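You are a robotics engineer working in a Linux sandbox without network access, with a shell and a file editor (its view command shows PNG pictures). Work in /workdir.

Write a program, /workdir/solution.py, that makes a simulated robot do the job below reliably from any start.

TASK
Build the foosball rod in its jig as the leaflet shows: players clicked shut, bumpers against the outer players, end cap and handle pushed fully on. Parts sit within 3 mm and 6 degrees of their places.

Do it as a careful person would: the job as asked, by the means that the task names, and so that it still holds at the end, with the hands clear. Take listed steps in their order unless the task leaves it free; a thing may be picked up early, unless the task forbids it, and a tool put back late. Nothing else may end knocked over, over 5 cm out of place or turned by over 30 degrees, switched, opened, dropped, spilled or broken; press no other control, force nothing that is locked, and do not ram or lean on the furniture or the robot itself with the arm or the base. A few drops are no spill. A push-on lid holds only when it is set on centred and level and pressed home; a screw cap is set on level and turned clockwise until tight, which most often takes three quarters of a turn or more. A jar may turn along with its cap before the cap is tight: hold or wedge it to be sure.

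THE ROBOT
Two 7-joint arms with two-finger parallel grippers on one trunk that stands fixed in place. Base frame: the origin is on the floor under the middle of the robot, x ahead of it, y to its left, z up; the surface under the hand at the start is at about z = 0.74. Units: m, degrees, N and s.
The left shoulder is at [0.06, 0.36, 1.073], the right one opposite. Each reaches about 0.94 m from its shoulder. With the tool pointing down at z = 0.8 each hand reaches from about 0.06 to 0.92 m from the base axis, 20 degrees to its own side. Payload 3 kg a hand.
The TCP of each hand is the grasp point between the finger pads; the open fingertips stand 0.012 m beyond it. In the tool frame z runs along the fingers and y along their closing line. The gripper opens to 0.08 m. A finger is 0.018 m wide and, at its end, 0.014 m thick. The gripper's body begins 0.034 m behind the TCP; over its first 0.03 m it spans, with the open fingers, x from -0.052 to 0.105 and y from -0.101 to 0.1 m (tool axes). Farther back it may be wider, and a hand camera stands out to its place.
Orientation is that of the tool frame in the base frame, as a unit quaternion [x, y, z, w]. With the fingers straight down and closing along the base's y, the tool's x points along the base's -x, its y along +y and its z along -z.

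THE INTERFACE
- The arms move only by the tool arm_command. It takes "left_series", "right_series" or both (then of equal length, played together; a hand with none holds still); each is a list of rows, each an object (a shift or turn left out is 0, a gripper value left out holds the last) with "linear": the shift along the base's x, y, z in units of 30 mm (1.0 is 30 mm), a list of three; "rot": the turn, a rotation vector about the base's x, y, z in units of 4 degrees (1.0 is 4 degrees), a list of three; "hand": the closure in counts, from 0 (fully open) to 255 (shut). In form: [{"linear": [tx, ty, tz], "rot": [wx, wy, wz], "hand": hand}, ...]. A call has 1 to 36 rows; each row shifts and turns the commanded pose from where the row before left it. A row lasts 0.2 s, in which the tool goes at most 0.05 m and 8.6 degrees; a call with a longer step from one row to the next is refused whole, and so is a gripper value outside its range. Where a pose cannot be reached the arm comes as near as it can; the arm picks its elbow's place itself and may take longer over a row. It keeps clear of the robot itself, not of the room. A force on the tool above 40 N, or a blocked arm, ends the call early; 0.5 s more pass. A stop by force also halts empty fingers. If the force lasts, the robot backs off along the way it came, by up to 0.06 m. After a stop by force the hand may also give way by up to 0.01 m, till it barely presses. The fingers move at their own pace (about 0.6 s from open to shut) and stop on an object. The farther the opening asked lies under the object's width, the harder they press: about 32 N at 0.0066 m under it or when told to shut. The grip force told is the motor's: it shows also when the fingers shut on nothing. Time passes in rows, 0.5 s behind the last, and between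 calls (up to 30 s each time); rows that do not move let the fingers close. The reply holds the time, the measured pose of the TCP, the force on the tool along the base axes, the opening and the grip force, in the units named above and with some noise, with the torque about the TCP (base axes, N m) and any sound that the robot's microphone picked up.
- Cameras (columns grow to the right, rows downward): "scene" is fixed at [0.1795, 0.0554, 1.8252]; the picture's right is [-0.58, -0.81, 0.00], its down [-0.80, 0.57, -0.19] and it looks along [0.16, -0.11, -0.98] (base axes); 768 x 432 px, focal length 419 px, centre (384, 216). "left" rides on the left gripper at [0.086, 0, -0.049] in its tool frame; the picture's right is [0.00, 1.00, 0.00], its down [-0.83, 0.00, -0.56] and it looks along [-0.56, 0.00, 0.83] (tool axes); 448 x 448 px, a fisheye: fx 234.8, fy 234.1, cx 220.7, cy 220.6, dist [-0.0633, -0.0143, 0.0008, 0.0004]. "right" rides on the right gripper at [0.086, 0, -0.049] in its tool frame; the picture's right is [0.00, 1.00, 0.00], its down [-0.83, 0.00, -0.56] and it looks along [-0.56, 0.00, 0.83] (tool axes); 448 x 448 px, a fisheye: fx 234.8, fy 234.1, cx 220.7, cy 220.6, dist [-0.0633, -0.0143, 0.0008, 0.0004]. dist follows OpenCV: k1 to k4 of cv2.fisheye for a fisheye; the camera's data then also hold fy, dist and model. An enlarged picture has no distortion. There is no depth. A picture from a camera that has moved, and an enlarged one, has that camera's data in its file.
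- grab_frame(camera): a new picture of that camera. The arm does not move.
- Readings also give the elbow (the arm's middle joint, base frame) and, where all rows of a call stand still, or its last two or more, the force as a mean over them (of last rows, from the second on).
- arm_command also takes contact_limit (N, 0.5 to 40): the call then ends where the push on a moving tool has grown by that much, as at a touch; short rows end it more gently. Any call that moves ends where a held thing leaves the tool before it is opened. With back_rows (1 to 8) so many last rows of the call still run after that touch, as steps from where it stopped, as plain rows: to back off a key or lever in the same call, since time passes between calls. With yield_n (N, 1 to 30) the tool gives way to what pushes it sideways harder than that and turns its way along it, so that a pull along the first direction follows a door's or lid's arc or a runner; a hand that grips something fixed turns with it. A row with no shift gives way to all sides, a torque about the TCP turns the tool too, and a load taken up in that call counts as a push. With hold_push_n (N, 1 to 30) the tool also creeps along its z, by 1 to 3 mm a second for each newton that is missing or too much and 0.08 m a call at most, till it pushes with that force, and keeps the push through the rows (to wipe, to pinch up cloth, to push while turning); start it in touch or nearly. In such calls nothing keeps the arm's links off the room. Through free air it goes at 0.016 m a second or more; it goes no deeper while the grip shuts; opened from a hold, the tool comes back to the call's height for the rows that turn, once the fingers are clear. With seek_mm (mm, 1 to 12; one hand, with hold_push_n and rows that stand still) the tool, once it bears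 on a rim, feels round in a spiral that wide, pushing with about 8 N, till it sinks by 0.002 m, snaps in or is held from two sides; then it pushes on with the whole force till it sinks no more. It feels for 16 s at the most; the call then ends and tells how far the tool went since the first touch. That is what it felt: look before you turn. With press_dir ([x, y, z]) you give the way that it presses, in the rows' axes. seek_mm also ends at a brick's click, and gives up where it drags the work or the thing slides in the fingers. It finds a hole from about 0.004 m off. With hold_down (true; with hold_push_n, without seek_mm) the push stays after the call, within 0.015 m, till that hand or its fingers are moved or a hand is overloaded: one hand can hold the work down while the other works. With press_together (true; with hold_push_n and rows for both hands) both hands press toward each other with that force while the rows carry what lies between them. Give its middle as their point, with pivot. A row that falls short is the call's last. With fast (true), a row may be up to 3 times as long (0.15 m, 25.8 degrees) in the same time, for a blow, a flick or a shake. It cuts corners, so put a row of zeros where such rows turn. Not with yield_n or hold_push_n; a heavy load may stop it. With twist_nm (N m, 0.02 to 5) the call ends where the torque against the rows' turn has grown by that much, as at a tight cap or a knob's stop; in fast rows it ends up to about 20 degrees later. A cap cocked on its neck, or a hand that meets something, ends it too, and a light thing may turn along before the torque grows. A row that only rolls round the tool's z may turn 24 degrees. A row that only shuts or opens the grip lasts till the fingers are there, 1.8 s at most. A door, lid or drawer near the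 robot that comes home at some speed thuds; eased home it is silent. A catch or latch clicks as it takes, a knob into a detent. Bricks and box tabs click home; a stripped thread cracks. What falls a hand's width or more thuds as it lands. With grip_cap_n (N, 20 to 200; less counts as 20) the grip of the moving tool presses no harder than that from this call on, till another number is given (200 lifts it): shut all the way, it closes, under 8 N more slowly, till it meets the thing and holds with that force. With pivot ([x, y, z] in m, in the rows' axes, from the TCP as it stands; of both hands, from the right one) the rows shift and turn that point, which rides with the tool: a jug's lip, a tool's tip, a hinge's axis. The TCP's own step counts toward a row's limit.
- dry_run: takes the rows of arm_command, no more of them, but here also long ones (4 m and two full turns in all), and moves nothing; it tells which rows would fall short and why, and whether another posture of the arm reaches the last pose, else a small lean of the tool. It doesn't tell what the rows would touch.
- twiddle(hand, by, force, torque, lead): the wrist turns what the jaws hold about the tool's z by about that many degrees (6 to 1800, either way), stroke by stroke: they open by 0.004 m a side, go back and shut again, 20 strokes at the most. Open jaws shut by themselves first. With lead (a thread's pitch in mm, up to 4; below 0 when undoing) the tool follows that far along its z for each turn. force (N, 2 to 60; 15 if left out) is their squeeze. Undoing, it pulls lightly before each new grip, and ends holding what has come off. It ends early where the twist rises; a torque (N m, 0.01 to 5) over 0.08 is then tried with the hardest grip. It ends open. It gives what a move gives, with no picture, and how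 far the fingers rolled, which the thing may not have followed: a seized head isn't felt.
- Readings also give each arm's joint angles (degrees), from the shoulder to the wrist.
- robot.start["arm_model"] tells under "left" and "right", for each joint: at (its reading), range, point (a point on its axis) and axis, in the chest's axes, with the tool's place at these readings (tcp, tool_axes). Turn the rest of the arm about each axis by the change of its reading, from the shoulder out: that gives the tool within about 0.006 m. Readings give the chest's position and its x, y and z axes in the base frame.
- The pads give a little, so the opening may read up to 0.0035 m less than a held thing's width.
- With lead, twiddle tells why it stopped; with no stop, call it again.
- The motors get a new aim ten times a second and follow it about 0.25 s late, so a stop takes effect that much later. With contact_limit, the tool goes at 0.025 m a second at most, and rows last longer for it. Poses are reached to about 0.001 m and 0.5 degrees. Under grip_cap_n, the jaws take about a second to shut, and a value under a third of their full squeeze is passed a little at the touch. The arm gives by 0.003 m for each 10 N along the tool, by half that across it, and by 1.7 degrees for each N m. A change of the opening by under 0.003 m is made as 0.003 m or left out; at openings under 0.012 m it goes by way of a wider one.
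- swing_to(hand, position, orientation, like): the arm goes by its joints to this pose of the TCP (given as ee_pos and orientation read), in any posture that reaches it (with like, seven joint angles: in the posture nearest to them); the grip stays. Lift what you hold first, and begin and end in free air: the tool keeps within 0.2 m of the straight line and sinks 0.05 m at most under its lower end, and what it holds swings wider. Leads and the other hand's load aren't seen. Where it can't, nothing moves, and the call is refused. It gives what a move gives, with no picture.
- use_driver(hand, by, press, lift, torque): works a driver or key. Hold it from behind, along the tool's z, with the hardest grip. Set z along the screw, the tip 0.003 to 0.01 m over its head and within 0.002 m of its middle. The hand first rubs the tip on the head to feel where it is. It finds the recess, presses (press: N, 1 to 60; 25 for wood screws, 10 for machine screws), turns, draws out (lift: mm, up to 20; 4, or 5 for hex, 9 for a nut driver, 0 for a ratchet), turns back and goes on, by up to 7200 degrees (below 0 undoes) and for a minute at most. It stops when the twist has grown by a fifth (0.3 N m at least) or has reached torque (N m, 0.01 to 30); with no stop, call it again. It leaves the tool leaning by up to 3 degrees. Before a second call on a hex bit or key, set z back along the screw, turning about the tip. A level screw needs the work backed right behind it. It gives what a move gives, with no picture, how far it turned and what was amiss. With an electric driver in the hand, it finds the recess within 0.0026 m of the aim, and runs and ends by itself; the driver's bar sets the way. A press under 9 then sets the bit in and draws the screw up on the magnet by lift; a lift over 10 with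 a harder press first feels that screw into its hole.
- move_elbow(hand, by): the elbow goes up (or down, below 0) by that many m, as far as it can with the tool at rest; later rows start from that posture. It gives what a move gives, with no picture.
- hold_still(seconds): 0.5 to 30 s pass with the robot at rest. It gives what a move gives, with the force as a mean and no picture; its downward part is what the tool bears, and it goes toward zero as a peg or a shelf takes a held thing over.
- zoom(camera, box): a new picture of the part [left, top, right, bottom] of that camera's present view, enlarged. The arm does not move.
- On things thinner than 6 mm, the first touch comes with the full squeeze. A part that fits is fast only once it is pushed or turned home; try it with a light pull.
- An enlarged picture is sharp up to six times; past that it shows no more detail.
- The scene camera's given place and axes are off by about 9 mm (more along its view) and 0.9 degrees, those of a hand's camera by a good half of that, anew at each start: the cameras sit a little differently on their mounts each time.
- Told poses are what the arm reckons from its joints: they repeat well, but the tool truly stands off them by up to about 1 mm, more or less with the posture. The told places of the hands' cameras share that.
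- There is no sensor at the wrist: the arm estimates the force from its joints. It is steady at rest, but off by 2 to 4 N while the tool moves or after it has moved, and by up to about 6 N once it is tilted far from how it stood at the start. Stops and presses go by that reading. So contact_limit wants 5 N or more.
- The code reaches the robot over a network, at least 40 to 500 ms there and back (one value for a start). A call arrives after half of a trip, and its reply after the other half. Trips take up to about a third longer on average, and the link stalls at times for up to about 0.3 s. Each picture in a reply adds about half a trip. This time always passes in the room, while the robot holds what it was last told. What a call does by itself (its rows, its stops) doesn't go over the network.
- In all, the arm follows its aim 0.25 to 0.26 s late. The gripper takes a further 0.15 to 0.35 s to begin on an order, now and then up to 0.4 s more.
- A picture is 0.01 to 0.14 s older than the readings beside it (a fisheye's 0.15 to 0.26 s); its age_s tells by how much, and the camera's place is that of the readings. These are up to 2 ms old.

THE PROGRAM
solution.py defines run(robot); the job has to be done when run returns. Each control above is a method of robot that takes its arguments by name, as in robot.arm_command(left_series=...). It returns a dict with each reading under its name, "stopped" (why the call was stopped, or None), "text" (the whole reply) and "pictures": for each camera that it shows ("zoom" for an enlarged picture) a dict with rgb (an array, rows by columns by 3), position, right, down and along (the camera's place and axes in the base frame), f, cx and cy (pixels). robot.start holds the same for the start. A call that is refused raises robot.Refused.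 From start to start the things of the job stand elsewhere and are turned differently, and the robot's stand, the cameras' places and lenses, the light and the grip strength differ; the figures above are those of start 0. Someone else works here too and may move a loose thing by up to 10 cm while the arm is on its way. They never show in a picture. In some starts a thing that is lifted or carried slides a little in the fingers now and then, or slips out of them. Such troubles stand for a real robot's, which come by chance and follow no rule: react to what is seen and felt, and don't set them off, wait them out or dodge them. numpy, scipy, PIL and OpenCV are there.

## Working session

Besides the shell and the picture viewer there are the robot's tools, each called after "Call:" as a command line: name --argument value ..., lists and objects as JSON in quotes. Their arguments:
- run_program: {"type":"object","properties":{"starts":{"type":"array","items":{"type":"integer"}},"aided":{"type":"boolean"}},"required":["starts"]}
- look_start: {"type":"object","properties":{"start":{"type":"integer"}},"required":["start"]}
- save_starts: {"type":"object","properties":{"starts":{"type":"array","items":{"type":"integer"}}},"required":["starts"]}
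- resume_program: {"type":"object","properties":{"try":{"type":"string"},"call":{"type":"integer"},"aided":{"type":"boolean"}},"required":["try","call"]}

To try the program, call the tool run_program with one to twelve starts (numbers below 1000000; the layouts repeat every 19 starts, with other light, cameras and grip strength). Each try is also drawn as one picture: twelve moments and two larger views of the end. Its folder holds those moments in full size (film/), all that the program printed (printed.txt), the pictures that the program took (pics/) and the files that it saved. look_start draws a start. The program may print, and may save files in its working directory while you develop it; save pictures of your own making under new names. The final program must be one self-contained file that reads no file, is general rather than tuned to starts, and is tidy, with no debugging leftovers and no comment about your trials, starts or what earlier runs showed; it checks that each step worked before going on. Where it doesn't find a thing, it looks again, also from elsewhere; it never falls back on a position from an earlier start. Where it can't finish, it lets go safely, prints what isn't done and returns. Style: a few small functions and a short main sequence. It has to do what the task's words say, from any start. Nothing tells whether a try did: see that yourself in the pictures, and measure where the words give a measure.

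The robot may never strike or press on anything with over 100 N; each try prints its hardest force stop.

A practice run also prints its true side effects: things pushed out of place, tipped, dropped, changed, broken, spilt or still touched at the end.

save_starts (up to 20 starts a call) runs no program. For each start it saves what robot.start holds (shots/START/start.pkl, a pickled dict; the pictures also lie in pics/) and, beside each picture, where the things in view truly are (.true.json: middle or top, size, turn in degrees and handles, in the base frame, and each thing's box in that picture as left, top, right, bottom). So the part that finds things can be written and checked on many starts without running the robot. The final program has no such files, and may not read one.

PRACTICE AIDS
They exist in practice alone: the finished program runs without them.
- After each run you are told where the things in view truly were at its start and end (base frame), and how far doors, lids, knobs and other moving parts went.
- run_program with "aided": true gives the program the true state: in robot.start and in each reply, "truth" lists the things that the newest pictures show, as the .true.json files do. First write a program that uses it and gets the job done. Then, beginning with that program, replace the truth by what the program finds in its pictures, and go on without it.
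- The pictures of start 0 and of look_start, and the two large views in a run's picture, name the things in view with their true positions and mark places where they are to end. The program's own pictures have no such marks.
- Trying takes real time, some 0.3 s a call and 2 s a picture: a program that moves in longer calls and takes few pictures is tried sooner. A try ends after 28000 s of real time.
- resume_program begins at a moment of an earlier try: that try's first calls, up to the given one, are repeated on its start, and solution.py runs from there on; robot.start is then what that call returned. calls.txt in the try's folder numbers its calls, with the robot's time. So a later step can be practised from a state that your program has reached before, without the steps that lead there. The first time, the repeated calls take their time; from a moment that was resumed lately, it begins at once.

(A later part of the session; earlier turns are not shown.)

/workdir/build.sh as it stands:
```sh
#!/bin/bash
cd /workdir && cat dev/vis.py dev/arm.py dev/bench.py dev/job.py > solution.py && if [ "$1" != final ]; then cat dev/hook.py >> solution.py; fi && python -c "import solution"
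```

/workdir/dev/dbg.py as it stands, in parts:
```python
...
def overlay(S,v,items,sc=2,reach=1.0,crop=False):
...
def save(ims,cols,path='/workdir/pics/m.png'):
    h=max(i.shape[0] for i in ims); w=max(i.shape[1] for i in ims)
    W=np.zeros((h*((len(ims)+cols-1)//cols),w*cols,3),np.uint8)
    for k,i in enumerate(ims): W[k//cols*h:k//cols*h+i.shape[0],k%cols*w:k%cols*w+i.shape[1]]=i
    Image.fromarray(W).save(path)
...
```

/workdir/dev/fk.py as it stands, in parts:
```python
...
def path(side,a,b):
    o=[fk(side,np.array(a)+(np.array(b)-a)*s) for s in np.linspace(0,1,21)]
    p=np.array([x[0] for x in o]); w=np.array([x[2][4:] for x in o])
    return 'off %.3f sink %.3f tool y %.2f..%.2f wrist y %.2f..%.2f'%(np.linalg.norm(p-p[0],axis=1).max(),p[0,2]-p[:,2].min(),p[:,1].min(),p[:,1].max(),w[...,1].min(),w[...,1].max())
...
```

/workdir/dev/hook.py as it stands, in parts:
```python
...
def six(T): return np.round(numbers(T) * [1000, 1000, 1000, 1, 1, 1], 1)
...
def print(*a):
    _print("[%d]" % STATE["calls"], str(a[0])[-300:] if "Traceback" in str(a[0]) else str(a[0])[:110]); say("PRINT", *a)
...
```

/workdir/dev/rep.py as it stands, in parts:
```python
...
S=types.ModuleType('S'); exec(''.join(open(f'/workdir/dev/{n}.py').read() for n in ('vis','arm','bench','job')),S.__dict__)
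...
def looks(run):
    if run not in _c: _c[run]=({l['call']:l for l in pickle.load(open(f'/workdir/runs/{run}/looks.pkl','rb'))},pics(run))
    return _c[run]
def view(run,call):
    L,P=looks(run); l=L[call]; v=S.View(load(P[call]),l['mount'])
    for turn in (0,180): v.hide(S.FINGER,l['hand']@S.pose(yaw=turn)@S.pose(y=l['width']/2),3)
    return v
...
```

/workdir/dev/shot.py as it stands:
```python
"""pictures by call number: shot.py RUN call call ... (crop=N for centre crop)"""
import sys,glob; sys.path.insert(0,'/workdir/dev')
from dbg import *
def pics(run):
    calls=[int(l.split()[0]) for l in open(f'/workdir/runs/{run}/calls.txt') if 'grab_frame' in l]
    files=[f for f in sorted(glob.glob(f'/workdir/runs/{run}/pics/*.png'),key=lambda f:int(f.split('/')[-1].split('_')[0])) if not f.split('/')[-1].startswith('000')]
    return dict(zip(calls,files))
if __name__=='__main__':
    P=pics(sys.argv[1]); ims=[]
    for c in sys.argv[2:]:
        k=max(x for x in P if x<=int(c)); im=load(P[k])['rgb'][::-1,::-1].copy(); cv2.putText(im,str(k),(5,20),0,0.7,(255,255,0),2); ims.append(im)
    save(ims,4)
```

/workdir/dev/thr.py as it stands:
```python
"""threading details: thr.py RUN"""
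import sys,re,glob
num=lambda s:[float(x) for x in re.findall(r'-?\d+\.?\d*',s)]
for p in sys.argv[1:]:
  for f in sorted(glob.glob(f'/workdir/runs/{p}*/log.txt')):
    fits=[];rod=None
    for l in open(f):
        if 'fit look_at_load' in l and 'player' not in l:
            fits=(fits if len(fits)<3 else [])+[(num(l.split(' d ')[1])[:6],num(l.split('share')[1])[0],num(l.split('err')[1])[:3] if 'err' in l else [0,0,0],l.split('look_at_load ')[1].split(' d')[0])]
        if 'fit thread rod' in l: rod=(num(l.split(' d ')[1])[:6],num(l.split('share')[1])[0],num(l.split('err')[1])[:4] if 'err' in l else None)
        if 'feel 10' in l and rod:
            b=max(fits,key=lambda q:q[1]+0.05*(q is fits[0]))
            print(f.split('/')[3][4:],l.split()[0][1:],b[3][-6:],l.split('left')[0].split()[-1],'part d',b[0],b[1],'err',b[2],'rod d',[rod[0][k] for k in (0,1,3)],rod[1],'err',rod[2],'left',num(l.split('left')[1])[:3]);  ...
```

```bash
cd /workdir && python dev/thr.py 065 068 069 07 08 > /tmp/thr.txt; wc -l /tmp/thr.txt; grep -c True /tmp/thr.txt; grep True /tmp/thr.txt | cut -c1-220 | head -30; grep -h "fit hold_rod" runs/0{65,68,69,7,8}*/log.txt | python -c "
import sys,re,numpy as np
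num=lambda s:[float(x) for x in re.findall(r'-?\d+\.?\d*',s)]
R=np.array([num(l.split(' d ')[1])[:6]+num(l.split('share')[1])[:5] for l in sys.stdin if 'err' in l])
print(len(R)); print('d x',np.percentile(R[:,0],[0,1,10,50,90,99,100])); print('d yaw',np.percentile(R[:,3],[0,1,10,50,90,99,100])); print('share',np.percentile(R[:,6],[0,1,10,50,90])); print('err x',np.percentile(R[:,7],[0,1,10,50,90,99,100]));print('err yaw',np.percentile(R[:,10],[0,1,10,50,90,99,100]))"; cat dev/rep.py
```

```text
254 /tmp/thr.txt
0
249
d x [-1.6   -1.152 -0.5    0.1    0.72   1.656  2.1  ]
d yaw [-0.9   -0.752 -0.3    0.     0.2    0.252  0.3  ]
share [0.29   0.3296 0.46   0.6    0.69  ]
err x [-2.2   -1.604 -1.     0.     1.12   1.752  1.9  ]
err yaw [-0.9 -0.8 -0.4  0.   0.3  0.4  0.5]
"""offline replay of looks: rep.py RUN call ... (draws the map before the look, and what observe makes of it)"""
import sys,types,pickle; sys.path.insert(0,'/workdir/dev')
from shot import *
S=types.ModuleType('S'); exec(''.join(open(f'/workdir/dev/{n}.py').read() for n in ('vis','arm','bench','job')),S.__dict__)
SH={s.name:s for s in (S.BACK,S.FRONT,S.BUMPER,S.CAP,S.HANDLE,S.ROD,S.JIG,S.ROD_REST,S.LEAFLET,*S.RESTS)}
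TRUE={'player back':S.BACK,'striped player front':S.FRONT,'rubber bumper':S.BUMPER,'end cap':S.CAP,'rod handle':S.HANDLE}
_c={}
def looks(run):
    if run not in _c: _c[run]=({l['call']:l for l in pickle.load(open(f'/workdir/runs/{run}/looks.pkl','rb'))},pics(run))
    return _c[run]
def view(run,call):
    L,P=looks(run); l=L[call]; v=S.View(load(P[call]),l['mount'])
    for turn in (0,180): v.hide(S.FINGER,l['hand']@S.pose(yaw=turn)@S.pose(y=l['width']/2),3)
    return v
def bench(run,call):
    b=looks(run)[0][call]['bench']; B=S.Bench(b['jig']); mk=lambda L:[S.Thing(SH[n],f) for n,f in L]
    B.fixed,B.loose,B.built,B.rod=mk(b['fixed']),mk(b['loose']),mk(b['built']),mk(b['rod'])[0]
    return B
def draw(v,things,sc=1.5,col=(255,0,0),im=None):
    if im is None: im=cv2.resize((v.rgb*(0.6+0.4*v.clear[...,None])).astype('u1'),None,fx=sc,fy=sc)
    for t in things:
        pl=S.inv(v.frame)@t.frame
        try: p=t.shape.outline(S.inv(pl)[:3,3])[0]
        except Exception: continue
        for u in v.project(S.apply(pl,p)): cv2.circle(im,tuple(np.round((u+.5)*sc-.5).astype(int)),0,col,-1)
    return im
if __name__=='__main__':
    ims=[]
    for a in sys.argv[1:]:
        if '_' in a: run=a; continue
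        c=max(k for k in looks(run)[0] if k<=int(a)); v=view(run,c); B=bench(run,c); old=list(B.loose)
        im=draw(v,[S.Thing(t.shape,t.frame) for t in old],col=(255,0,0)); B.observe([v])
        im=draw(v,[t for t in B.loose if t not in old],col=(0,255,255),im=im)[::-1,::-1].copy()
        cv2.putText(im,f'{run} {c}',(5,20),0,0.6,(255,255,0),2); ims.append(im)
        print(run,c,'new',[(t.shape.name,six(S.inv(B.jig)@t.frame)[[0,1,3]]) for t in B.loose if t not in old],'gone',[(t.shape.name,round(t.range(v),2),round(t.visible(v),2),round(t.shows(v,v.maps),2)) for t in old if t not in B.loose])
    save(ims,3)
```

```bash
cd /workdir && grep -E "left \[-(1[0-9]|[5-9])\." /tmp/thr.txt | cut -c1-200 | head -30; python - <<'EOF'
import re,numpy as np
num=lambda s:[float(x) for x in re.findall(r'-?\d+\.?\d*',s)]
for side in 'lr':
    R=np.array([num(l.split('rod d')[1])[:8] for l in open('/tmp/thr.txt') if f' {side} part' in l and 'None' not in l])
    print(side,len(R))
    for k,n in ((3,'share'),(4,'err x'),(7,'err yaw')): print(' ',n,np.percentile(R[:,k],[0,2,10,50,90,98,100]).round(2))
EOF
python - <<'EOF'
import sys; sys.path.insert(0,'/workdir/dev')
from rep import *
run='084_start275'; L=looks(run)[0]
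print([(c,L[c]['side'],L[c]['who']) for c in L if 485<c<550])
for c in (498,505,545):
    print(c,[ (t['name'],t['centre'],t['yaw']) for t in L[c]['truth'] if 'rod' in t['name'] or 'back' in t['name']], six(L[c]['jig']))
ims=[overlay(S,view(run,c),[(S.ROD,L[c]['jig']@S.AXIS)],1.4)[::-1,::-1].copy() for c in (498,505,545)]
save(ims,3)
EOF
```

```text
start275 508 nd cap l part d [-0.9, 0.5, 1.1, -0.0, -0.8, 0.0] 0.62 err [0.5, -1.7, 0.0] rod d [-0.4, -0.2, 0.2] 0.14 err [-0.7, -1.4, 0.0, 1.1] left [-10.3, 0.4, 0.4]
start275 515 nd cap l part d [-0.9, 0.3, 0.3, -0.0, -0.3, 0.0] 0.61 err [1.2, -0.5, 0.2] rod d [-0.1, -0.2, 0.0] 0.16 err [-0.8, -0.6, 0.0, 1.2] left [-10.4, 0.1, -0.4]
start275 522 nd cap l part d [0.1, 0.0, -0.0, -0.0, 0.1, 0.0] 0.63 err [0.7, -0.5, 0.3] rod d [0.3, 0.1, -0.1] 0.13 err [-0.5, 0.5, 0.0, 1.1] left [-10.3, 0.4, -0.3]
start275 528 nd cap l part d [-0.0, 0.2, 0.4, -0.0, -0.1, 0.0] 0.6 err [0.8, 0.0, 0.8] rod d [-0.1, -0.2, 0.1] 0.14 err [-0.6, 0.3, 0.0, 1.1] left [-10.6, 0.3, -0.1]
start275 539 nd cap l part d [-0.3, -0.1, 0.1, -0.0, -0.0, 0.0] 0.6 err [1.5, 0.1, 0.1] rod d [0.1, -0.1, -0.0] 0.15 err [-0.5, 0.2, 0.0, 1.1] left [-11.0, 0.4, -0.1]
l 131
  share [0.13 0.15 0.35 0.74 0.85 0.89 0.96]
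  err x [-1.7  -1.38 -1.    0.3   1.1   1.74  2.  ]
  err yaw [-0.4 -0.4 -0.2  0.   0.2  1.1  1.2]
r 123
  share [0.46 0.47 0.55 0.68 0.8  0.85 0.9 ]
  err x [-2.3  -1.82 -1.18 -0.3   0.58  1.01  1.5 ]
  err yaw [-0.7  -0.51 -0.3   0.    0.4   0.56  0.7 ]
[(486, 'left', 'take'), (488, 'left', 'take'), (498, 'right', 'hold_rod'), (505, 'left', 'look_at_load'), (512, 'left', 'look_at_load'), (518, 'left', 'look_at_load'), (525, 'left', 'look_at_load'), (534, 'left', 'look_at_load'), (545, 'left', 'look_at_load')]
498 [('player back', [0.447, -0.28, 0.778], -90.0), ('player back', [0.449, -0.021, 0.778], -90.0), ('player back', [0.448, -0.15, 0.778], -90.0), ('steel rod', [0.46, -0.149, 0.781], 0.0), ('rod handle', [0.538, -0.544, 0.76], 61.0), ('rod rest', [0.568, -0.051, 0.754], -91.0)] [ 459.52 -149.82  740.     -0.01    0.      0.  ]
505 [('player back', [0.447, -0.28, 0.778], -90.0), ('player back', [0.449, -0.02, 0.778], -91.0), ('player back', [0.448, -0.15, 0.778], -90.0), ('steel rod', [0.46, -0.149, 0.781], -1.0), ('rod handle', [0.538, -0.544, 0.76], 61.0), ('rod rest', [0.568, -0.051, 0.754], -91.0)] [ 459.73 -150.23  740.     -0.05    0.      0.  ]
545 [('player back', [0.447, -0.28, 0.778], -90.0), ('player back', [0.448, -0.02, 0.778], -90.0), ('player back', [0.448, -0.151, 0.778], -90.0), ('steel rod', [0.46, -0.151, 0.781], -1.0), ('rod handle', [0.538, -0.544, 0.76], 61.0), ('rod rest', [0.568, -0.051, 0.754], -91.0)] [ 459.73 -150.23  740.     -0.05    0.      0.  ]
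```

View /workdir/pics/m.png

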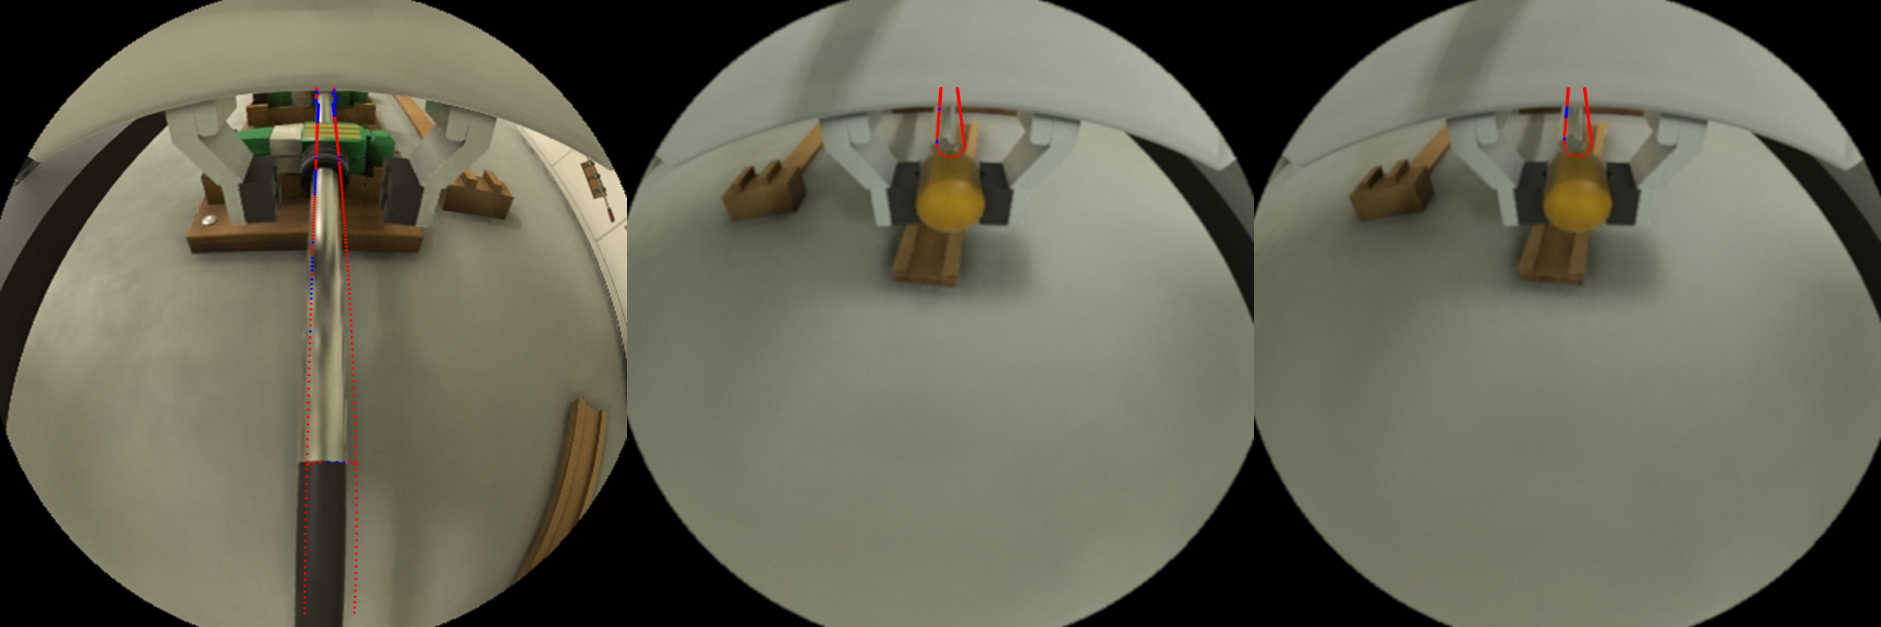

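```bash
cd /workdir && mkdir -p dev/old84 && cp dev/{vis,arm,bench,job}.py dev/old84/ && ./build.sh final && wc -l solution.py && python -c "import solution" && (python -m pyflakes solution.py 2>&1 | head); awk 'length>120' solution.py | wc -l; grep -nE "truth|open\(|pickle|hook|debug|TODO|trial|start [0-9]|runs?/" solution.py | head; grep -n "#" solution.py | cut -c1-150; grep -n "print(" solution.py; tail -14 solution.py
```

```text
1633 solution.py
python3.13: No module named pyflakes
0
22:# Geometry
75:# Models of the things
171:PITCH = 130 * MM  # from nest to nest
172:FLOOR = 30 * MM  # of a nest, above the table
173:HALF = 11 * MM  # thickness of a player half
174:TIP = 342 * MM  # from the rod's middle to its ends
204:# Vision
206:WIDE = 8, 5, 3, 2, 1.2, 0.8  # how far (mm) a fit looks for borders, round by round
398:# The arms
413:ELBOW_UP = 0, 11, 0, 118, 0, 51, 0  # joint angles for a parking place straight ahead of the shoulder
414:ELBOW_IN = 70, 55, -86, 112, 58, 74, -36  # the same, in the posture in which the arm folds up farthest
416:CRAMPED = 0.335  # a wrist this near to its shoulder needs the elbow in
417:BRIGHT = 140  # the level of the table in a well exposed picture
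462:        self.mount = np.eye(4)  # correction of the camera's place on the hand
463:        self.jig = None  # the jig's frame as this arm reckons it
464:        self.load = self.held = None  # the thing in the fingers, and its frame in the hand's
573:# The map of the table
575:FRONT_EDGE, SIDE_EDGE = -0.195, 0.625  # the table's edges, from the jig that is fixed to it
578:KINDS = ((FRONT, 9, range(0, 360, 10), 0.33), (HANDLE, 19, range(0, 180, 10), 0.5),  # shape, height, yaws, least share
580:STUBBY = [(yaw, 0, 0) for yaw in range(0, 180, 30)] + [(0, 90, 0)]  # yaw, pitch and roll of the ways to lie
681:        self.lost_at = pose(0.17) @ jig  # where a missing part is looked for first
845:# Grips
849:PLAYER_HOLDS = (-57, 0, 22), (32, 0, 18), (-40, 0, 17), (-22, 0, 25)  # place along the part, turn, width
916:# Getting around and handling loose parts
918:TRAVEL = TABLE + 85 * MM  # the height at which the hands pass over everything
919:AHEAD = pose(0.42, 0, TABLE)  # the middle of the area in which the jig is looked for
920:AXIS = pose(z=FLOOR + HALF)  # the rod's place in the jig
922:SEATS = {BUMPER: 156 * MM, CAP: 336 * MM, HANDLE: 337 * MM}  # middles, from the middle of the rod
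923:CALIBRATION = ((0.13, 0.2, -150, 15), (0.1, 0.24, -85, 0), (0.0, 0.22, -50, 10),  # y, distance, yaw, pitch
925:SURVEY = (0.2, 0.25, 0.38, 0, -3), (0.02, 0.16, 0.34, 0, 17), (0.03, 0.45, 0.34, 0, 17)  # x, y, distance, yaw, pitch
952:        self.setbacks = 0  # mishaps in the present step
1327:            except (Mishap, ValueError, cv2.error) as mishap:  # a fit may also break down on a poor picture
1340:# The steps of the job
1518:    if arm is crew.right:  # the bare end shows best from behind, the black one from above
1531:    if shape is not BUMPER:  # it may be the wrong way round
671:def footprint(shape, margin, z):
1229:        apron, yaws = footprint(thing.shape, margin, 1), (-90, -45, 0, 90) if kind in (BACK, FRONT) else (-90,)
1328:                print(f"{what}: {mishap}")
1330:                print(f"{what}: {reason}")
1633:    print("Not done: " + ", ".join(step[0] for step in steps) if steps else "The foosball rod is built.")
        raise Mishap("the end cap has slid from its seat")


def run(robot):
    crew = Crew(robot)
    steps = [*(("finding the jig", Crew.calibrate, arm) for arm in crew.arms), ("finding the parts", Crew.survey),
             *(("player back", lay_back, nest) for nest in NESTS),
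             ("making room for the rod", clear_lane), ("rod", lay_rod),
             *(("player front", click_front, nest) for nest in NESTS[::-1]),
             ("bumpers", fit_bumpers), ("end cap", fit_cap), ("handle", fit_handle)]
    while steps and crew.attempt(*steps[0]):
        steps.pop(0)
    crew.attempt("clearing the hands", Crew.retire)
    print("Not done: " + ", ".join(step[0] for step in steps) if steps else "The foosball rod is built.")
```

Call:
run_program --starts '[1000,1001,1002,1003,1004,1005,1006,1007,1008,1009]' --aided false

```text
start 1000: the program ran to its end; ended at 783 s after 512 calls; force stops 0; side effects: none; picture: runs/085_start1000/film.png
truly, at the start (base frame, m): player back middle [0.352, 0.152, 0.748], turned 31.0 degrees; player back middle [0.44, 0.152, 0.748], turned 164.0 degrees; player back middle [0.477, 0.3, 0.748], turned -34.0 degrees; steel rod middle [0.587, -0.181, 0.768], turned -2.0 degrees; rubber bumper middle [0.507, 0.085, 0.757], turned 93.0 degrees; rubber bumper middle [0.478, -0.446, 0.757], turned -4.0 degrees; end cap middle [0.502, 0.172, 0.756], turned -87.0 degrees; striped player front middle [0.683, -0.455, 0.745], turned -38.0 degrees; striped player front middle [0.34, -0.367, 0.745], turned 64.0 degrees; striped player front middle [0.349, -0.523, 0.745], turned -156.0 degrees; rod handle middle [0.471, -0.548, 0.76], turned 87.0 degrees; short parts rest middle [0.505, 0.13, 0.744], turned -87.0 degrees; rod rest middle [0.588, -0.181, 0.754], turned -92.0 degrees; lid middle [0.92, 0.39, 0.893], turned -80.0 degrees; long parts rest middle [0.474, -0.516, 0.744], turned -94.0 degrees; leaflet middle [0.801, -0.15, 0.873], turned -110.0 degrees
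truly, at the end (base frame, m): player back middle [0.448, -0.15, 0.778], turned -90.0 degrees; player back middle [0.448, -0.279, 0.778], turned -90.0 degrees; player back middle [0.448, -0.021, 0.778], turned -90.0 degrees; steel rod middle [0.46, -0.15, 0.781], turned 0.0 degrees; rubber bumper middle [0.46, 0.006, 0.78], turned 0.0 degrees; rubber bumper middle [0.46, -0.306, 0.78], turned -180.0 degrees; end cap middle [0.46, 0.186, 0.78], turned 179.0 degrees; striped player front middle [0.448, -0.021, 0.787], turned -89.0 degrees; striped player front middle [0.448, -0.28, 0.787], turned -89.0 degrees; striped player front middle [0.448, -0.15, 0.787], turned -89.0 degrees; rod handle middle [0.46, -0.487, 0.781], turned 180.0 degrees; long parts rest middle [0.476, -0.516, 0.744], turned -94.0 degrees; penetrating oil can middle [0.92, 0.39, 0.821], turned -80.0 degrees; pencil middle [0.9, -0.63, 0.744], turned -62.0 degrees; short parts rest middle [0.506, 0.13, 0.744], turned -86.0 degrees
The foosball rod is built.

start 1001: the program ran to its end; ended at 726 s after 493 calls; force stops 0; side effects: none; picture: runs/085_start1001/film.png
truly, at the start (base frame, m): player back middle [0.511, 0.432, 0.748], turned -146.0 degrees; player back middle [0.479, 0.109, 0.748], turned 12.0 degrees; player back middle [0.495, 0.271, 0.748], turned -145.0 degrees; steel rod middle [0.766, -0.041, 0.768], turned -6.0 degrees; rubber bumper middle [0.622, 0.242, 0.757], turned 91.0 degrees; rubber bumper middle [0.529, -0.337, 0.757], turned 23.0 degrees; end cap middle [0.62, 0.329, 0.756], turned -89.0 degrees; striped player front middle [0.466, -0.358, 0.745], turned 5.0 degrees; striped player front middle [0.494, -0.127, 0.745], turned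 -175.0 degrees; striped player front middle [0.678, -0.399, 0.745], turned -157.0 degrees; rod handle middle [0.571, -0.431, 0.76], turned 115.0 degrees; short parts rest middle [0.621, 0.287, 0.744], turned -89.0 degrees; rod rest middle [0.767, -0.041, 0.754], turned -96.0 degrees; long parts rest middle [0.558, -0.401, 0.744], turned -67.0 degrees
truly, at the end (base frame, m): player back middle [0.598, 0.079, 0.778], turned -90.0 degrees; player back middle [0.598, -0.179, 0.778], turned -90.0 degrees; player back middle [0.598, -0.05, 0.778], turned -90.0 degrees; steel rod middle [0.61, -0.049, 0.781], turned 0.0 degrees; rubber bumper middle [0.611, 0.106, 0.78], turned 0.0 degrees; rubber bumper middle [0.609, -0.206, 0.78], turned 2.0 degrees; end cap middle [0.611, 0.286, 0.78], turned 180.0 degrees; striped player front middle [0.598, -0.05, 0.787], turned -90.0 degrees; striped player front middle [0.598, 0.079, 0.787], turned -90.0 degrees; striped player front middle [0.598, -0.18, 0.787], turned -89.0 degrees; rod handle middle [0.609, -0.387, 0.781], turned 0.0 degrees; long parts rest middle [0.559, -0.401, 0.744], turned -66.0 degrees; short parts rest middle [0.622, 0.287, 0.744], turned -89.0 degrees
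player back: the player back does not lie as expected
The foosball rod is built.

start 1002: the program ran to its end; ended at 809 s after 536 calls; force stops 0; side effects: none; picture: runs/085_start1002/film.png
truly, at the start (base frame, m): player back middle [0.558, 0.305, 0.748], turned 13.0 degrees; player back middle [0.739, 0.17, 0.748], turned 101.0 degrees; player back middle [0.41, -0.1, 0.748], turned 32.0 degrees; steel rod middle [0.728, -0.1, 0.768], turned 2.0 degrees; rubber bumper middle [0.514, 0.105, 0.757], turned 72.0 degrees; rubber bumper middle [0.609, -0.412, 0.757], turned -3.0 degrees; end cap middle [0.54, 0.188, 0.756], turned -108.0 degrees; striped player front middle [0.451, -0.434, 0.745], turned 71.0 degrees; striped player front middle [0.726, -0.439, 0.745], turned -24.0 degrees; striped player front middle [0.466, -0.598, 0.745], turned 137.0 degrees; rod handle middle [0.604, -0.514, 0.76], turned 88.0 degrees; short parts rest middle [0.528, 0.148, 0.744], turned -108.0 degrees; long parts rest middle [0.606, -0.482, 0.744], turned -93.0 degrees; rod rest middle [0.729, -0.1, 0.754], turned -88.0 degrees
truly, at the end (base frame, m): player back middle [0.548, -0.15, 0.778], turned -90.0 degrees; player back middle [0.548, -0.021, 0.778], turned -90.0 degrees; player back middle [0.548, -0.28, 0.778], turned -90.0 degrees; steel rod middle [0.56, -0.15, 0.781], turned 0.0 degrees; rubber bumper middle [0.56, 0.006, 0.78], turned 179.0 degrees; rubber bumper middle [0.56, -0.306, 0.78], turned 0.0 degrees; end cap middle [0.559, 0.186, 0.78], turned -180.0 degrees; striped player front middle [0.548, -0.02, 0.787], turned -91.0 degrees; striped player front middle [0.548, -0.15, 0.787], turned -90.0 degrees;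 striped player front middle [0.548, -0.279, 0.787], turned -91.0 degrees; rod handle middle [0.561, -0.487, 0.781], turned 0.0 degrees; long parts rest middle [0.605, -0.482, 0.744], turned -93.0 degrees; short parts rest middle [0.529, 0.147, 0.744], turned -108.0 degrees; lid middle [1.02, 0.39, 0.893], turned -80.0 degrees
The foosball rod is built.

start 1003: the program ran to its end; ended at 885 s after 524 calls; force stops 0; side effects: none; picture: runs/085_start1003/film.png
truly, at the start (base frame, m): player back middle [0.318, -0.138, 0.748], turned 153.0 degrees; player back middle [0.342, 0.072, 0.748], turned 45.0 degrees; player back middle [0.603, 0.208, 0.748], turned -50.0 degrees; steel rod middle [0.577, -0.085, 0.768], turned 1.0 degrees; rubber bumper middle [0.435, 0.096, 0.757], turned 87.0 degrees; rubber bumper middle [0.483, -0.435, 0.757], turned 3.0 degrees; end cap middle [0.44, 0.183, 0.756], turned -93.0 degrees; striped player front middle [0.317, -0.262, 0.745], turned -144.0 degrees; striped player front middle [0.451, -0.682, 0.745], turned -35.0 degrees; striped player front middle [0.603, -0.52, 0.745], turned 85.0 degrees; rod handle middle [0.49, -0.537, 0.76], turned 95.0 degrees; long parts rest middle [0.488, -0.505, 0.744], turned -87.0 degrees; rod rest middle [0.578, -0.085, 0.754], turned -89.0 degrees; leaflet middle [0.782, -0.13, 0.873], turned -76.0 degrees; short parts rest middle [0.438, 0.141, 0.744], turned -93.0 degrees
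truly, at the end (base frame, m): player back middle [0.448, -0.2, 0.778], turned -90.0 degrees; player back middle [0.447, -0.33, 0.778], turned -90.0 degrees; player back middle [0.448, -0.071, 0.778], turned -90.0 degrees; steel rod middle [0.46, -0.199, 0.781], turned 0.0 degrees; rubber bumper middle [0.461, -0.045, 0.78], turned 180.0 degrees; rubber bumper middle [0.459, -0.356, 0.78], turned 0.0 degrees; end cap middle [0.461, 0.136, 0.78], turned 0.0 degrees; striped player front middle [0.448, -0.071, 0.787], turned -90.0 degrees; striped player front middle [0.447, -0.329, 0.787], turned -91.0 degrees; striped player front middle [0.448, -0.2, 0.787], turned -89.0 degrees; rod handle middle [0.458, -0.537, 0.781], turned 180.0 degrees; long parts rest middle [0.488, -0.505, 0.744], turned -87.0 degrees; penetrating oil can middle [0.92, 0.34, 0.821], turned -80.0 degrees; pencil middle [0.9, -0.68, 0.744], turned -62.0 degrees; short parts rest middle [0.438, 0.141, 0.744], turned -94.0 degrees
The foosball rod is built.

start 1004: the program ran to its end; ended at 752 s after 489 calls; force stops 0; side effects: none; picture: runs/085_start1004/film.png
truly, at the start (base frame, m): player back middle [0.423, 0.072, 0.748], turned 109.0 degrees; player back middle [0.717, 0.162, 0.748], turned 115.0 degrees; player back middle [0.488, 0.321, 0.748], turned -77.0 degrees; steel rod middle [0.703, -0.185, 0.768], turned -2.0 degrees; rubber bumper middle [0.539, 0.088, 0.757], turned 101.0 degrees; rubber bumper middle [0.597, -0.414, 0.757], turned -1.0 degrees; end cap middle [0.523, 0.173, 0.756], turned -79.0 degrees; striped player front middle [0.412, -0.224, 0.745], turned 50.0 degrees; striped player front middle [0.479, -0.407, 0.745],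 turned -84.0 degrees; striped player front middle [0.462, -0.561, 0.745], turned -1.0 degrees; rod handle middle [0.596, -0.517, 0.76], turned 90.0 degrees; short parts rest middle [0.531, 0.132, 0.744], turned -79.0 degrees; long parts rest middle [0.596, -0.484, 0.744], turned -91.0 degrees; rod rest middle [0.704, -0.185, 0.754], turned -92.0 degrees
truly, at the end (base frame, m): player back middle [0.548, -0.28, 0.778], turned -90.0 degrees; player back middle [0.548, -0.021, 0.778], turned -90.0 degrees; player back middle [0.548, -0.15, 0.778], turned -90.0 degrees; steel rod middle [0.56, -0.15, 0.781], turned 0.0 degrees; rubber bumper middle [0.561, 0.005, 0.78], turned 0.0 degrees; rubber bumper middle [0.56, -0.306, 0.78], turned -179.0 degrees; end cap middle [0.561, 0.186, 0.78], turned 180.0 degrees; striped player front middle [0.548, -0.021, 0.787], turned -90.0 degrees; striped player front middle [0.548, -0.15, 0.787], turned -90.0 degrees; striped player front middle [0.548, -0.28, 0.787], turned -89.0 degrees; rod handle middle [0.559, -0.487, 0.781], turned 180.0 degrees; long parts rest middle [0.596, -0.484, 0.744], turned -91.0 degrees; short parts rest middle [0.532, 0.133, 0.744], turned -79.0 degrees
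The foosball rod is built.

start 1005: the program ran to its end; ended at 914 s after 534 calls; force stops 0; side effects: none; picture: runs/085_start1005/film.png
truly, at the start (base frame, m): player back middle [0.436, -0.017, 0.748], turned 45.0 degrees; player back middle [0.442, 0.297, 0.748], turned 60.0 degrees; player back middle [0.506, 0.119, 0.748], turned -116.0 degrees; steel rod middle [0.68, -0.188, 0.768], turned -1.0 degrees; rubber bumper middle [0.624, 0.132, 0.757], turned 96.0 degrees; rubber bumper middle [0.605, -0.409, 0.757], turned 5.0 degrees; end cap middle [0.615, 0.218, 0.756], turned -84.0 degrees; striped player front middle [0.427, -0.294, 0.745], turned 81.0 degrees; striped player front middle [0.45, -0.396, 0.745], turned -47.0 degrees; striped player front middle [0.516, -0.538, 0.745], turned -29.0 degrees; rod handle middle [0.615, -0.511, 0.76], turned 97.0 degrees; short parts rest middle [0.62, 0.177, 0.744], turned -84.0 degrees; long parts rest middle [0.612, -0.479, 0.744], turned -85.0 degrees; rod rest middle [0.681, -0.188, 0.754], turned -91.0 degrees
truly, at the end (base frame, m): player back middle [0.548, -0.28, 0.778], turned -90.0 degrees; player back middle [0.548, -0.021, 0.778], turned -90.0 degrees; player back middle [0.548, -0.15, 0.778], turned -90.0 degrees; steel rod middle [0.56, -0.149, 0.781], turned 0.0 degrees; rubber bumper middle [0.56, 0.005, 0.78], turned -180.0 degrees; rubber bumper middle [0.56, -0.306, 0.78], turned 0.0 degrees; end cap middle [0.561, 0.187, 0.78], turned 180.0 degrees; striped player front middle [0.548, -0.021, 0.787], turned -90.0 degrees; striped player front middle [0.548, -0.15, 0.787], turned -90.0 degrees; striped player front middle [0.548, -0.28, 0.787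], turned -89.0 degrees; rod handle middle [0.559, -0.486, 0.781], turned 180.0 degrees; long parts rest middle [0.611, -0.479, 0.744], turned -85.0 degrees; short parts rest middle [0.621, 0.177, 0.744], turned -84.0 degrees
The foosball rod is built.

start 1006: the program ran to its end; ended at 836 s after 549 calls; force stops 0; side effects: none; picture: runs/085_start1006/film.png
truly, at the start (base frame, m): player back middle [0.442, 0.089, 0.748], turned 52.0 degrees; player back middle [0.59, 0.313, 0.748], turned -47.0 degrees; player back middle [0.783, 0.215, 0.748], turned 153.0 degrees; steel rod middle [0.747, -0.087, 0.768], turned -5.0 degrees; rubber bumper middle [0.564, 0.09, 0.757], turned 65.0 degrees; rubber bumper middle [0.589, -0.394, 0.757], turned 12.0 degrees; end cap middle [0.601, 0.168, 0.756], turned -115.0 degrees; striped player front middle [0.496, -0.323, 0.745], turned 174.0 degrees; striped player front middle [0.494, -0.54, 0.745], turned 139.0 degrees; striped player front middle [0.486, -0.169, 0.745], turned -11.0 degrees; rod handle middle [0.611, -0.494, 0.76], turned 103.0 degrees; short parts rest middle [0.583, 0.13, 0.744], turned -115.0 degrees; long parts rest middle [0.605, -0.463, 0.744], turned -78.0 degrees; rod rest middle [0.747, -0.087, 0.754], turned -95.0 degrees
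truly, at the end (base frame, m): player back middle [0.598, -0.28, 0.778], turned -90.0 degrees; player back middle [0.598, -0.02, 0.778], turned -90.0 degrees; player back middle [0.597, -0.15, 0.778], turned -90.0 degrees; steel rod middle [0.609, -0.16, 0.786], turned 11.0 degrees; rubber bumper middle [0.489, 0.09, 0.752], turned 0.0 degrees; rubber bumper middle [0.491, -0.431, 0.752], turned -1.0 degrees; end cap middle [0.548, 0.232, 0.751], turned -180.0 degrees; striped player front middle [0.496, -0.323, 0.745], turned 174.0 degrees; striped player front middle [0.494, -0.54, 0.745], turned 139.0 degrees; striped player front middle [0.442, -0.086, 0.745], turned -9.0 degrees; rod handle middle [0.695, -0.511, 0.754], turned 180.0 degrees; long parts rest middle [0.605, -0.463, 0.744], turned -78.0 degrees; short parts rest middle [0.584, 0.13, 0.744], turned -116.0 degrees
making room for the rod: the player front is no longer under the hand
rod: the rod does not sink into the backs
rod: the rod does not sink into the backs
rod: the rod does not sink into the backs
rod: the rod does not sink into the backs
rod: the rod does not sink into the backs
rod: the rod does not sink into the backs
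rod: the rod does not sink into the backs
rod: the rod does not sink into the backs
rod: the rod does not sink into the backs
rod: the rod does not sink into the backs
rod: the rod does not sink into the backs
rod: the rod does not sink into the backs
Not done: rod, player front, player front, player front, bumpers, end cap, handle

start 1007: the program ran to its end; ended at 905 s after 561 calls; force stops 0; side effects: none; picture: runs/085_start1007/film.png
truly, at the start (base frame, m): player back middle [0.372, 0.227, 0.748], turned -76.0 degrees; player back middle [0.554, 0.283, 0.748], turned 89.0 degrees; player back middle [0.402, 0.117, 0.748], turned 98.0 degrees; steel rod middle [0.625, -0.127, 0.768], turned 3.0 degrees; rubber bumper middle [0.523, 0.117, 0.757], turned 95.0 degrees; rubber bumper middle [0.526, -0.379, 0.757], turned 9.0 degrees; end cap middle [0.516, 0.203, 0.756], turned -85.0 degrees; striped player front middle [0.438, -0.432, 0.745], turned -66.0 degrees; striped player front middle [0.384, -0.354, 0.745], turned -79.0 degrees; striped player front middle [0.447, -0.56, 0.745], turned -161.0 degrees; rod handle middle [0.543, -0.48, 0.76], turned 100.0 degrees; short parts rest middle [0.52, 0.161, 0.744], turned -85.0 degrees; rod rest middle [0.625, -0.127, 0.754], turned -87.0 degrees; long parts rest middle [0.538, -0.448, 0.744], turned -81.0 degrees; leaflet middle [0.803, -0.09, 0.873], turned -97.0 degrees; lid middle [0.97, 0.39, 0.893], turned -80.0 degrees
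truly, at the end (base frame, m): player back middle [0.498, -0.15, 0.778], turned -90.0 degrees; player back middle [0.498, -0.021, 0.778], turned -90.0 degrees; player back middle [0.497, -0.28, 0.778], turned -90.0 degrees; steel rod middle [0.51, -0.15, 0.781], turned 0.0 degrees; rubber bumper middle [0.51, 0.006, 0.78], turned 0.0 degrees; rubber bumper middle [0.509, -0.306, 0.78], turned 0.0 degrees; end cap middle [0.511, 0.186, 0.78], turned 0.0 degrees; striped player front middle [0.498, -0.15, 0.787], turned -89.0 degrees; striped player front middle [0.498, -0.02, 0.787], turned -91.0 degrees; striped player front middle [0.497, -0.28, 0.787], turned -90.0 degrees; rod handle middle [0.509, -0.487, 0.781], turned 180.0 degrees; long parts rest middle [0.537, -0.448, 0.744], turned -81.0 degrees; short parts rest middle [0.52, 0.161, 0.744], turned -84.0 degrees; pencil middle [0.95, -0.63, 0.744], turned -62.0 degrees
player back: the part has left the fingers
player front: the part has left the fingers
The foosball rod is built.

start 1008: the program ran to its end; ended at 1229 s after 664 calls; force stops 0; side effects: none; picture: runs/085_start1008/film.png
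truly, at the start (base frame, m): player back middle [0.378, 0.046, 0.748], turned 143.0 degrees; player back middle [0.386, 0.305, 0.748], turned 97.0 degrees; player back middle [0.41, 0.471, 0.748], turned 155.0 degrees; steel rod middle [0.629, 0.095, 0.768], turned -4.0 degrees; rubber bumper middle [0.538, 0.308, 0.757], turned 113.0 degrees; rubber bumper middle [0.539, -0.303, 0.757], turned -3.0 degrees; end cap middle [0.504, 0.388, 0.756], turned -67.0 degrees; striped player front middle [0.39, -0.416, 0.745], turned 56.0 degrees; striped player front middle [0.4, -0.274, 0.745], turned -20.0 degrees; striped player front middle [0.353, -0.123, 0.745], turned -150.0 degrees; rod handle middle [0.533, -0.405, 0.76], turned 88.0 degrees; leaflet middle [0.793, -0.062, 0.873], turned -88.0 degrees; short parts rest middle [0.521, 0.349, 0.744], turned -67.0 degrees; rod rest middle [0.63, 0.095, 0.754], turned -94.0 degrees; long parts rest middle [0.535, -0.373, 0.744], turned -93.0 degrees
truly, at the end (base frame, m): player back middle [0.498, -0.13, 0.778], turned -90.0 degrees; player back middle [0.498, 0.0, 0.778], turned -90.0 degrees; player back middle [0.498, 0.129, 0.778], turned -90.0 degrees; steel rod middle [0.51, 0.001, 0.781], turned 0.0 degrees; rubber bumper middle [0.511, 0.155, 0.78], turned 1.0 degrees; rubber bumper middle [0.51, -0.156, 0.78], turned -180.0 degrees; end cap middle [0.511, 0.336, 0.78], turned 0.0 degrees; striped player front middle [0.498, -0.13, 0.787], turned -89.0 degrees; striped player front middle [0.498, 0.0, 0.787], turned -90.0 degrees; striped player front middle [0.498, 0.129, 0.787], turned -89.0 degrees; rod handle middle [0.51, -0.337, 0.781], turned 0.0 degrees; long parts rest middle [0.535, -0.373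, 0.744], turned -93.0 degrees; short parts rest middle [0.521, 0.349, 0.744], turned -67.0 degrees; penetrating oil can middle [0.97, 0.54, 0.821], turned -80.0 degrees; pencil middle [0.95, -0.48, 0.744], turned -62.0 degrees
player back: the player back does not lie as expected
making room for the rod: the part has left the fingers
The foosball rod is built.

start 1009: the program ran to its end; ended at 1344 s after 599 calls; force stops 0; side effects: sr front0 on the floor; picture: runs/085_start1009/film.png
truly, at the start (base frame, m): player back middle [0.334, -0.019, 0.748], turned 43.0 degrees; player back middle [0.352, 0.099, 0.748], turned -82.0 degrees; player back middle [0.366, 0.19, 0.748], turned 30.0 degrees; steel rod middle [0.624, -0.261, 0.768], turned 3.0 degrees; rubber bumper middle [0.518, 0.07, 0.757], turned 95.0 degrees; rubber bumper middle [0.467, -0.443, 0.757], turned 10.0 degrees; end cap middle [0.511, 0.157, 0.756], turned -85.0 degrees; striped player front middle [0.339, -0.433, 0.745], turned 121.0 degrees; striped player front middle [0.364, -0.519, 0.745], turned -92.0 degrees; striped player front middle [0.458, -0.688, 0.745], turned -5.0 degrees; rod handle middle [0.486, -0.543, 0.76], turned 101.0 degrees; short parts rest middle [0.515, 0.115, 0.744], turned -85.0 degrees; long parts rest middle [0.48, -0.511, 0.744], turned -80.0 degrees; rod rest middle [0.624, -0.26, 0.754], turned -87.0 degrees; leaflet middle [0.8, -0.22, 0.873], turned -90.0 degrees
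truly, at the end (base frame, m): player back middle [0.448, -0.33, 0.778], turned -90.0 degrees; player back middle [0.448, -0.2, 0.778], turned -90.0 degrees; player back middle [0.448, -0.07, 0.778], turned -90.0 degrees; steel rod middle [0.46, -0.2, 0.781], turned 0.0 degrees; rubber bumper middle [0.519, 0.07, 0.757], turned -177.0 degrees; rubber bumper middle [0.398, -0.58, 0.752], turned 0.0 degrees; end cap middle [0.579, 0.161, 0.75], turned 180.0 degrees; striped player front middle [0.091, -0.563, 0.005], turned 169.0 degrees; striped player front middle [0.448, -0.069, 0.787], turned -91.0 degrees; striped player front middle [0.448, -0.199, 0.787], turned -91.0 degrees; rod handle middle [0.567, -0.541, 0.755], turned -180.0 degrees; long parts rest middle [0.48, -0.511, 0.744], turned -80.0 degrees; lid middle [0.92, 0.34, 0.893], turned -80.0 degrees; penetrating oil can middle [0.92, 0.34, 0.821], turned -80.0 degrees; short parts rest middle [0.515, 0.115, 0.744], turned -86.0 degrees; pencil middle [0.9, -0.68, 0.744], turned -62.0 degrees
making room for the rod: the part has left the fingers
player front: the part has left the fingers
player front: no player front is to be seen
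Not done: player front, bumpers, end cap, handle
```

View /workdir/runs/085_start1006/film.png

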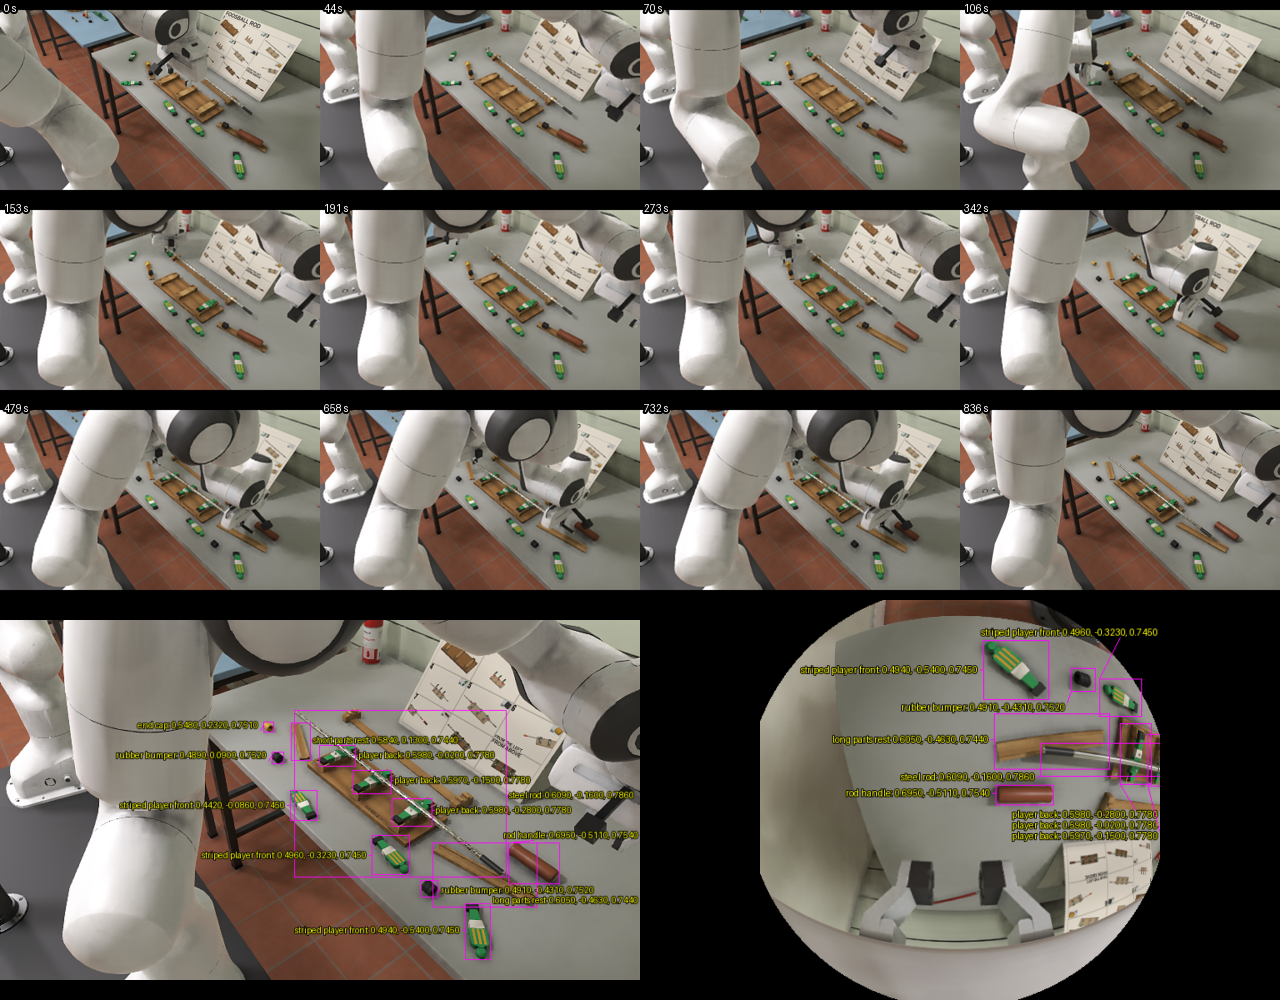

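```bash
cd /workdir; ls runs/085_start1006 runs/085_start1006/film; grep -c . runs/085_start1006/calls.txt; grep grab_frame runs/085_start1006/calls.txt | awk '{printf "%s(%ds) ", $1,$2}'
```

```text
runs/085_start1006:
calls.txt
film
film.png
pics
printed.txt
solution.py

runs/085_start1006/film:
00_0s.png
01_44s.png
02_70s.png
03_106s.png
04_153s.png
05_191s.png
06_273s.png
07_342s.png
08_479s.png
09_658s.png
10_732s.png
11_836s.png
549
5(17s) 8(25s) 10(29s) 12(33s) 14(36s) 16(39s) 19(50s) 21(53s) 23(57s) 25(60s) 27(63s) 29(66s) 31(70s) 33(73s) 35(76s) 38(82s) 40(85s) 42(88s) 46(101s) 48(104s) 56(120s) 64(131s) 69(144s) 71(147s) 82(171s) 92(185s) 95(191s) 97(194s) 105(209s) 112(219s) 116(230s) 118(233s) 130(253s) 134(265s) 136(268s) 151(291s) 154(296s) 156(299s) 168(319s) 172(330s) 174(333s) 187(355s) 190(361s) 192(364s) 202(383s) 204(388s) 206(392s) 208(396s) 210(399s) 218(422s) 219(423s) 231(442s) 232(443s) 236(448s) 237(448s) 241(454s) 242(454s) 246(459s) 247(460s) 251(465s) 252(466s) 257(473s) 258(473s) 262(478s) 263(479s) 267(485s) 268(485s) 272(491s) 273(491s) 277(497s) 278(498s) 283(504s) 284(505s) 288(510s) 289(511s) 293(516s) 294(517s) 298(522s) 299(523s) 303(528s) 304(528s) 309(535s) 310(536s) 314(541s) 315(542s) 319(547s) 320(548s) 324(553s) 325(554s) 329(559s) 330(560s) 335(567s) 336(568s) 340(573s) 341(574s) 345(579s) 346(580s) 350(586s) 351(586s) 355(591s) 356(592s) 361(599s) 362(600s) 366(605s) 367(606s) 371(611s) 372(612s) 376(617s) 377(618s) 381(623s) 382(624s) 387(631s) 388(632s) 392(637s) 393(638s) 397(643s) 398(644s) 402(649s) 403(649s) 407(656s) 408(656s) 413(663s) 414(664s) 418(669s) 419(669s) 423(675s) 424(675s) 428(681s) 429(682s) 433(688s) 434(688s) 439(695s) 440(696s) 444(701s) 445(702s) 449(707s) 450(708s) 454(713s) 455(714s) 459(720s) 460(720s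) 465(727s) 466(728s) 470(733s) 471(734s) 475(739s) 476(740s) 480(745s) 481(745s) 485(751s) 486(751s) 491(758s) 492(759s) 496(764s) 497(764s) 501(770s) 502(770s) 506(776s) 507(776s) 511(782s) 512(782s) 517(789s) 518(790s) 522(795s) 523(796s) 527(801s) 528(802s) 532(807s) 533(808s) 537(813s) 538(814s) 
```

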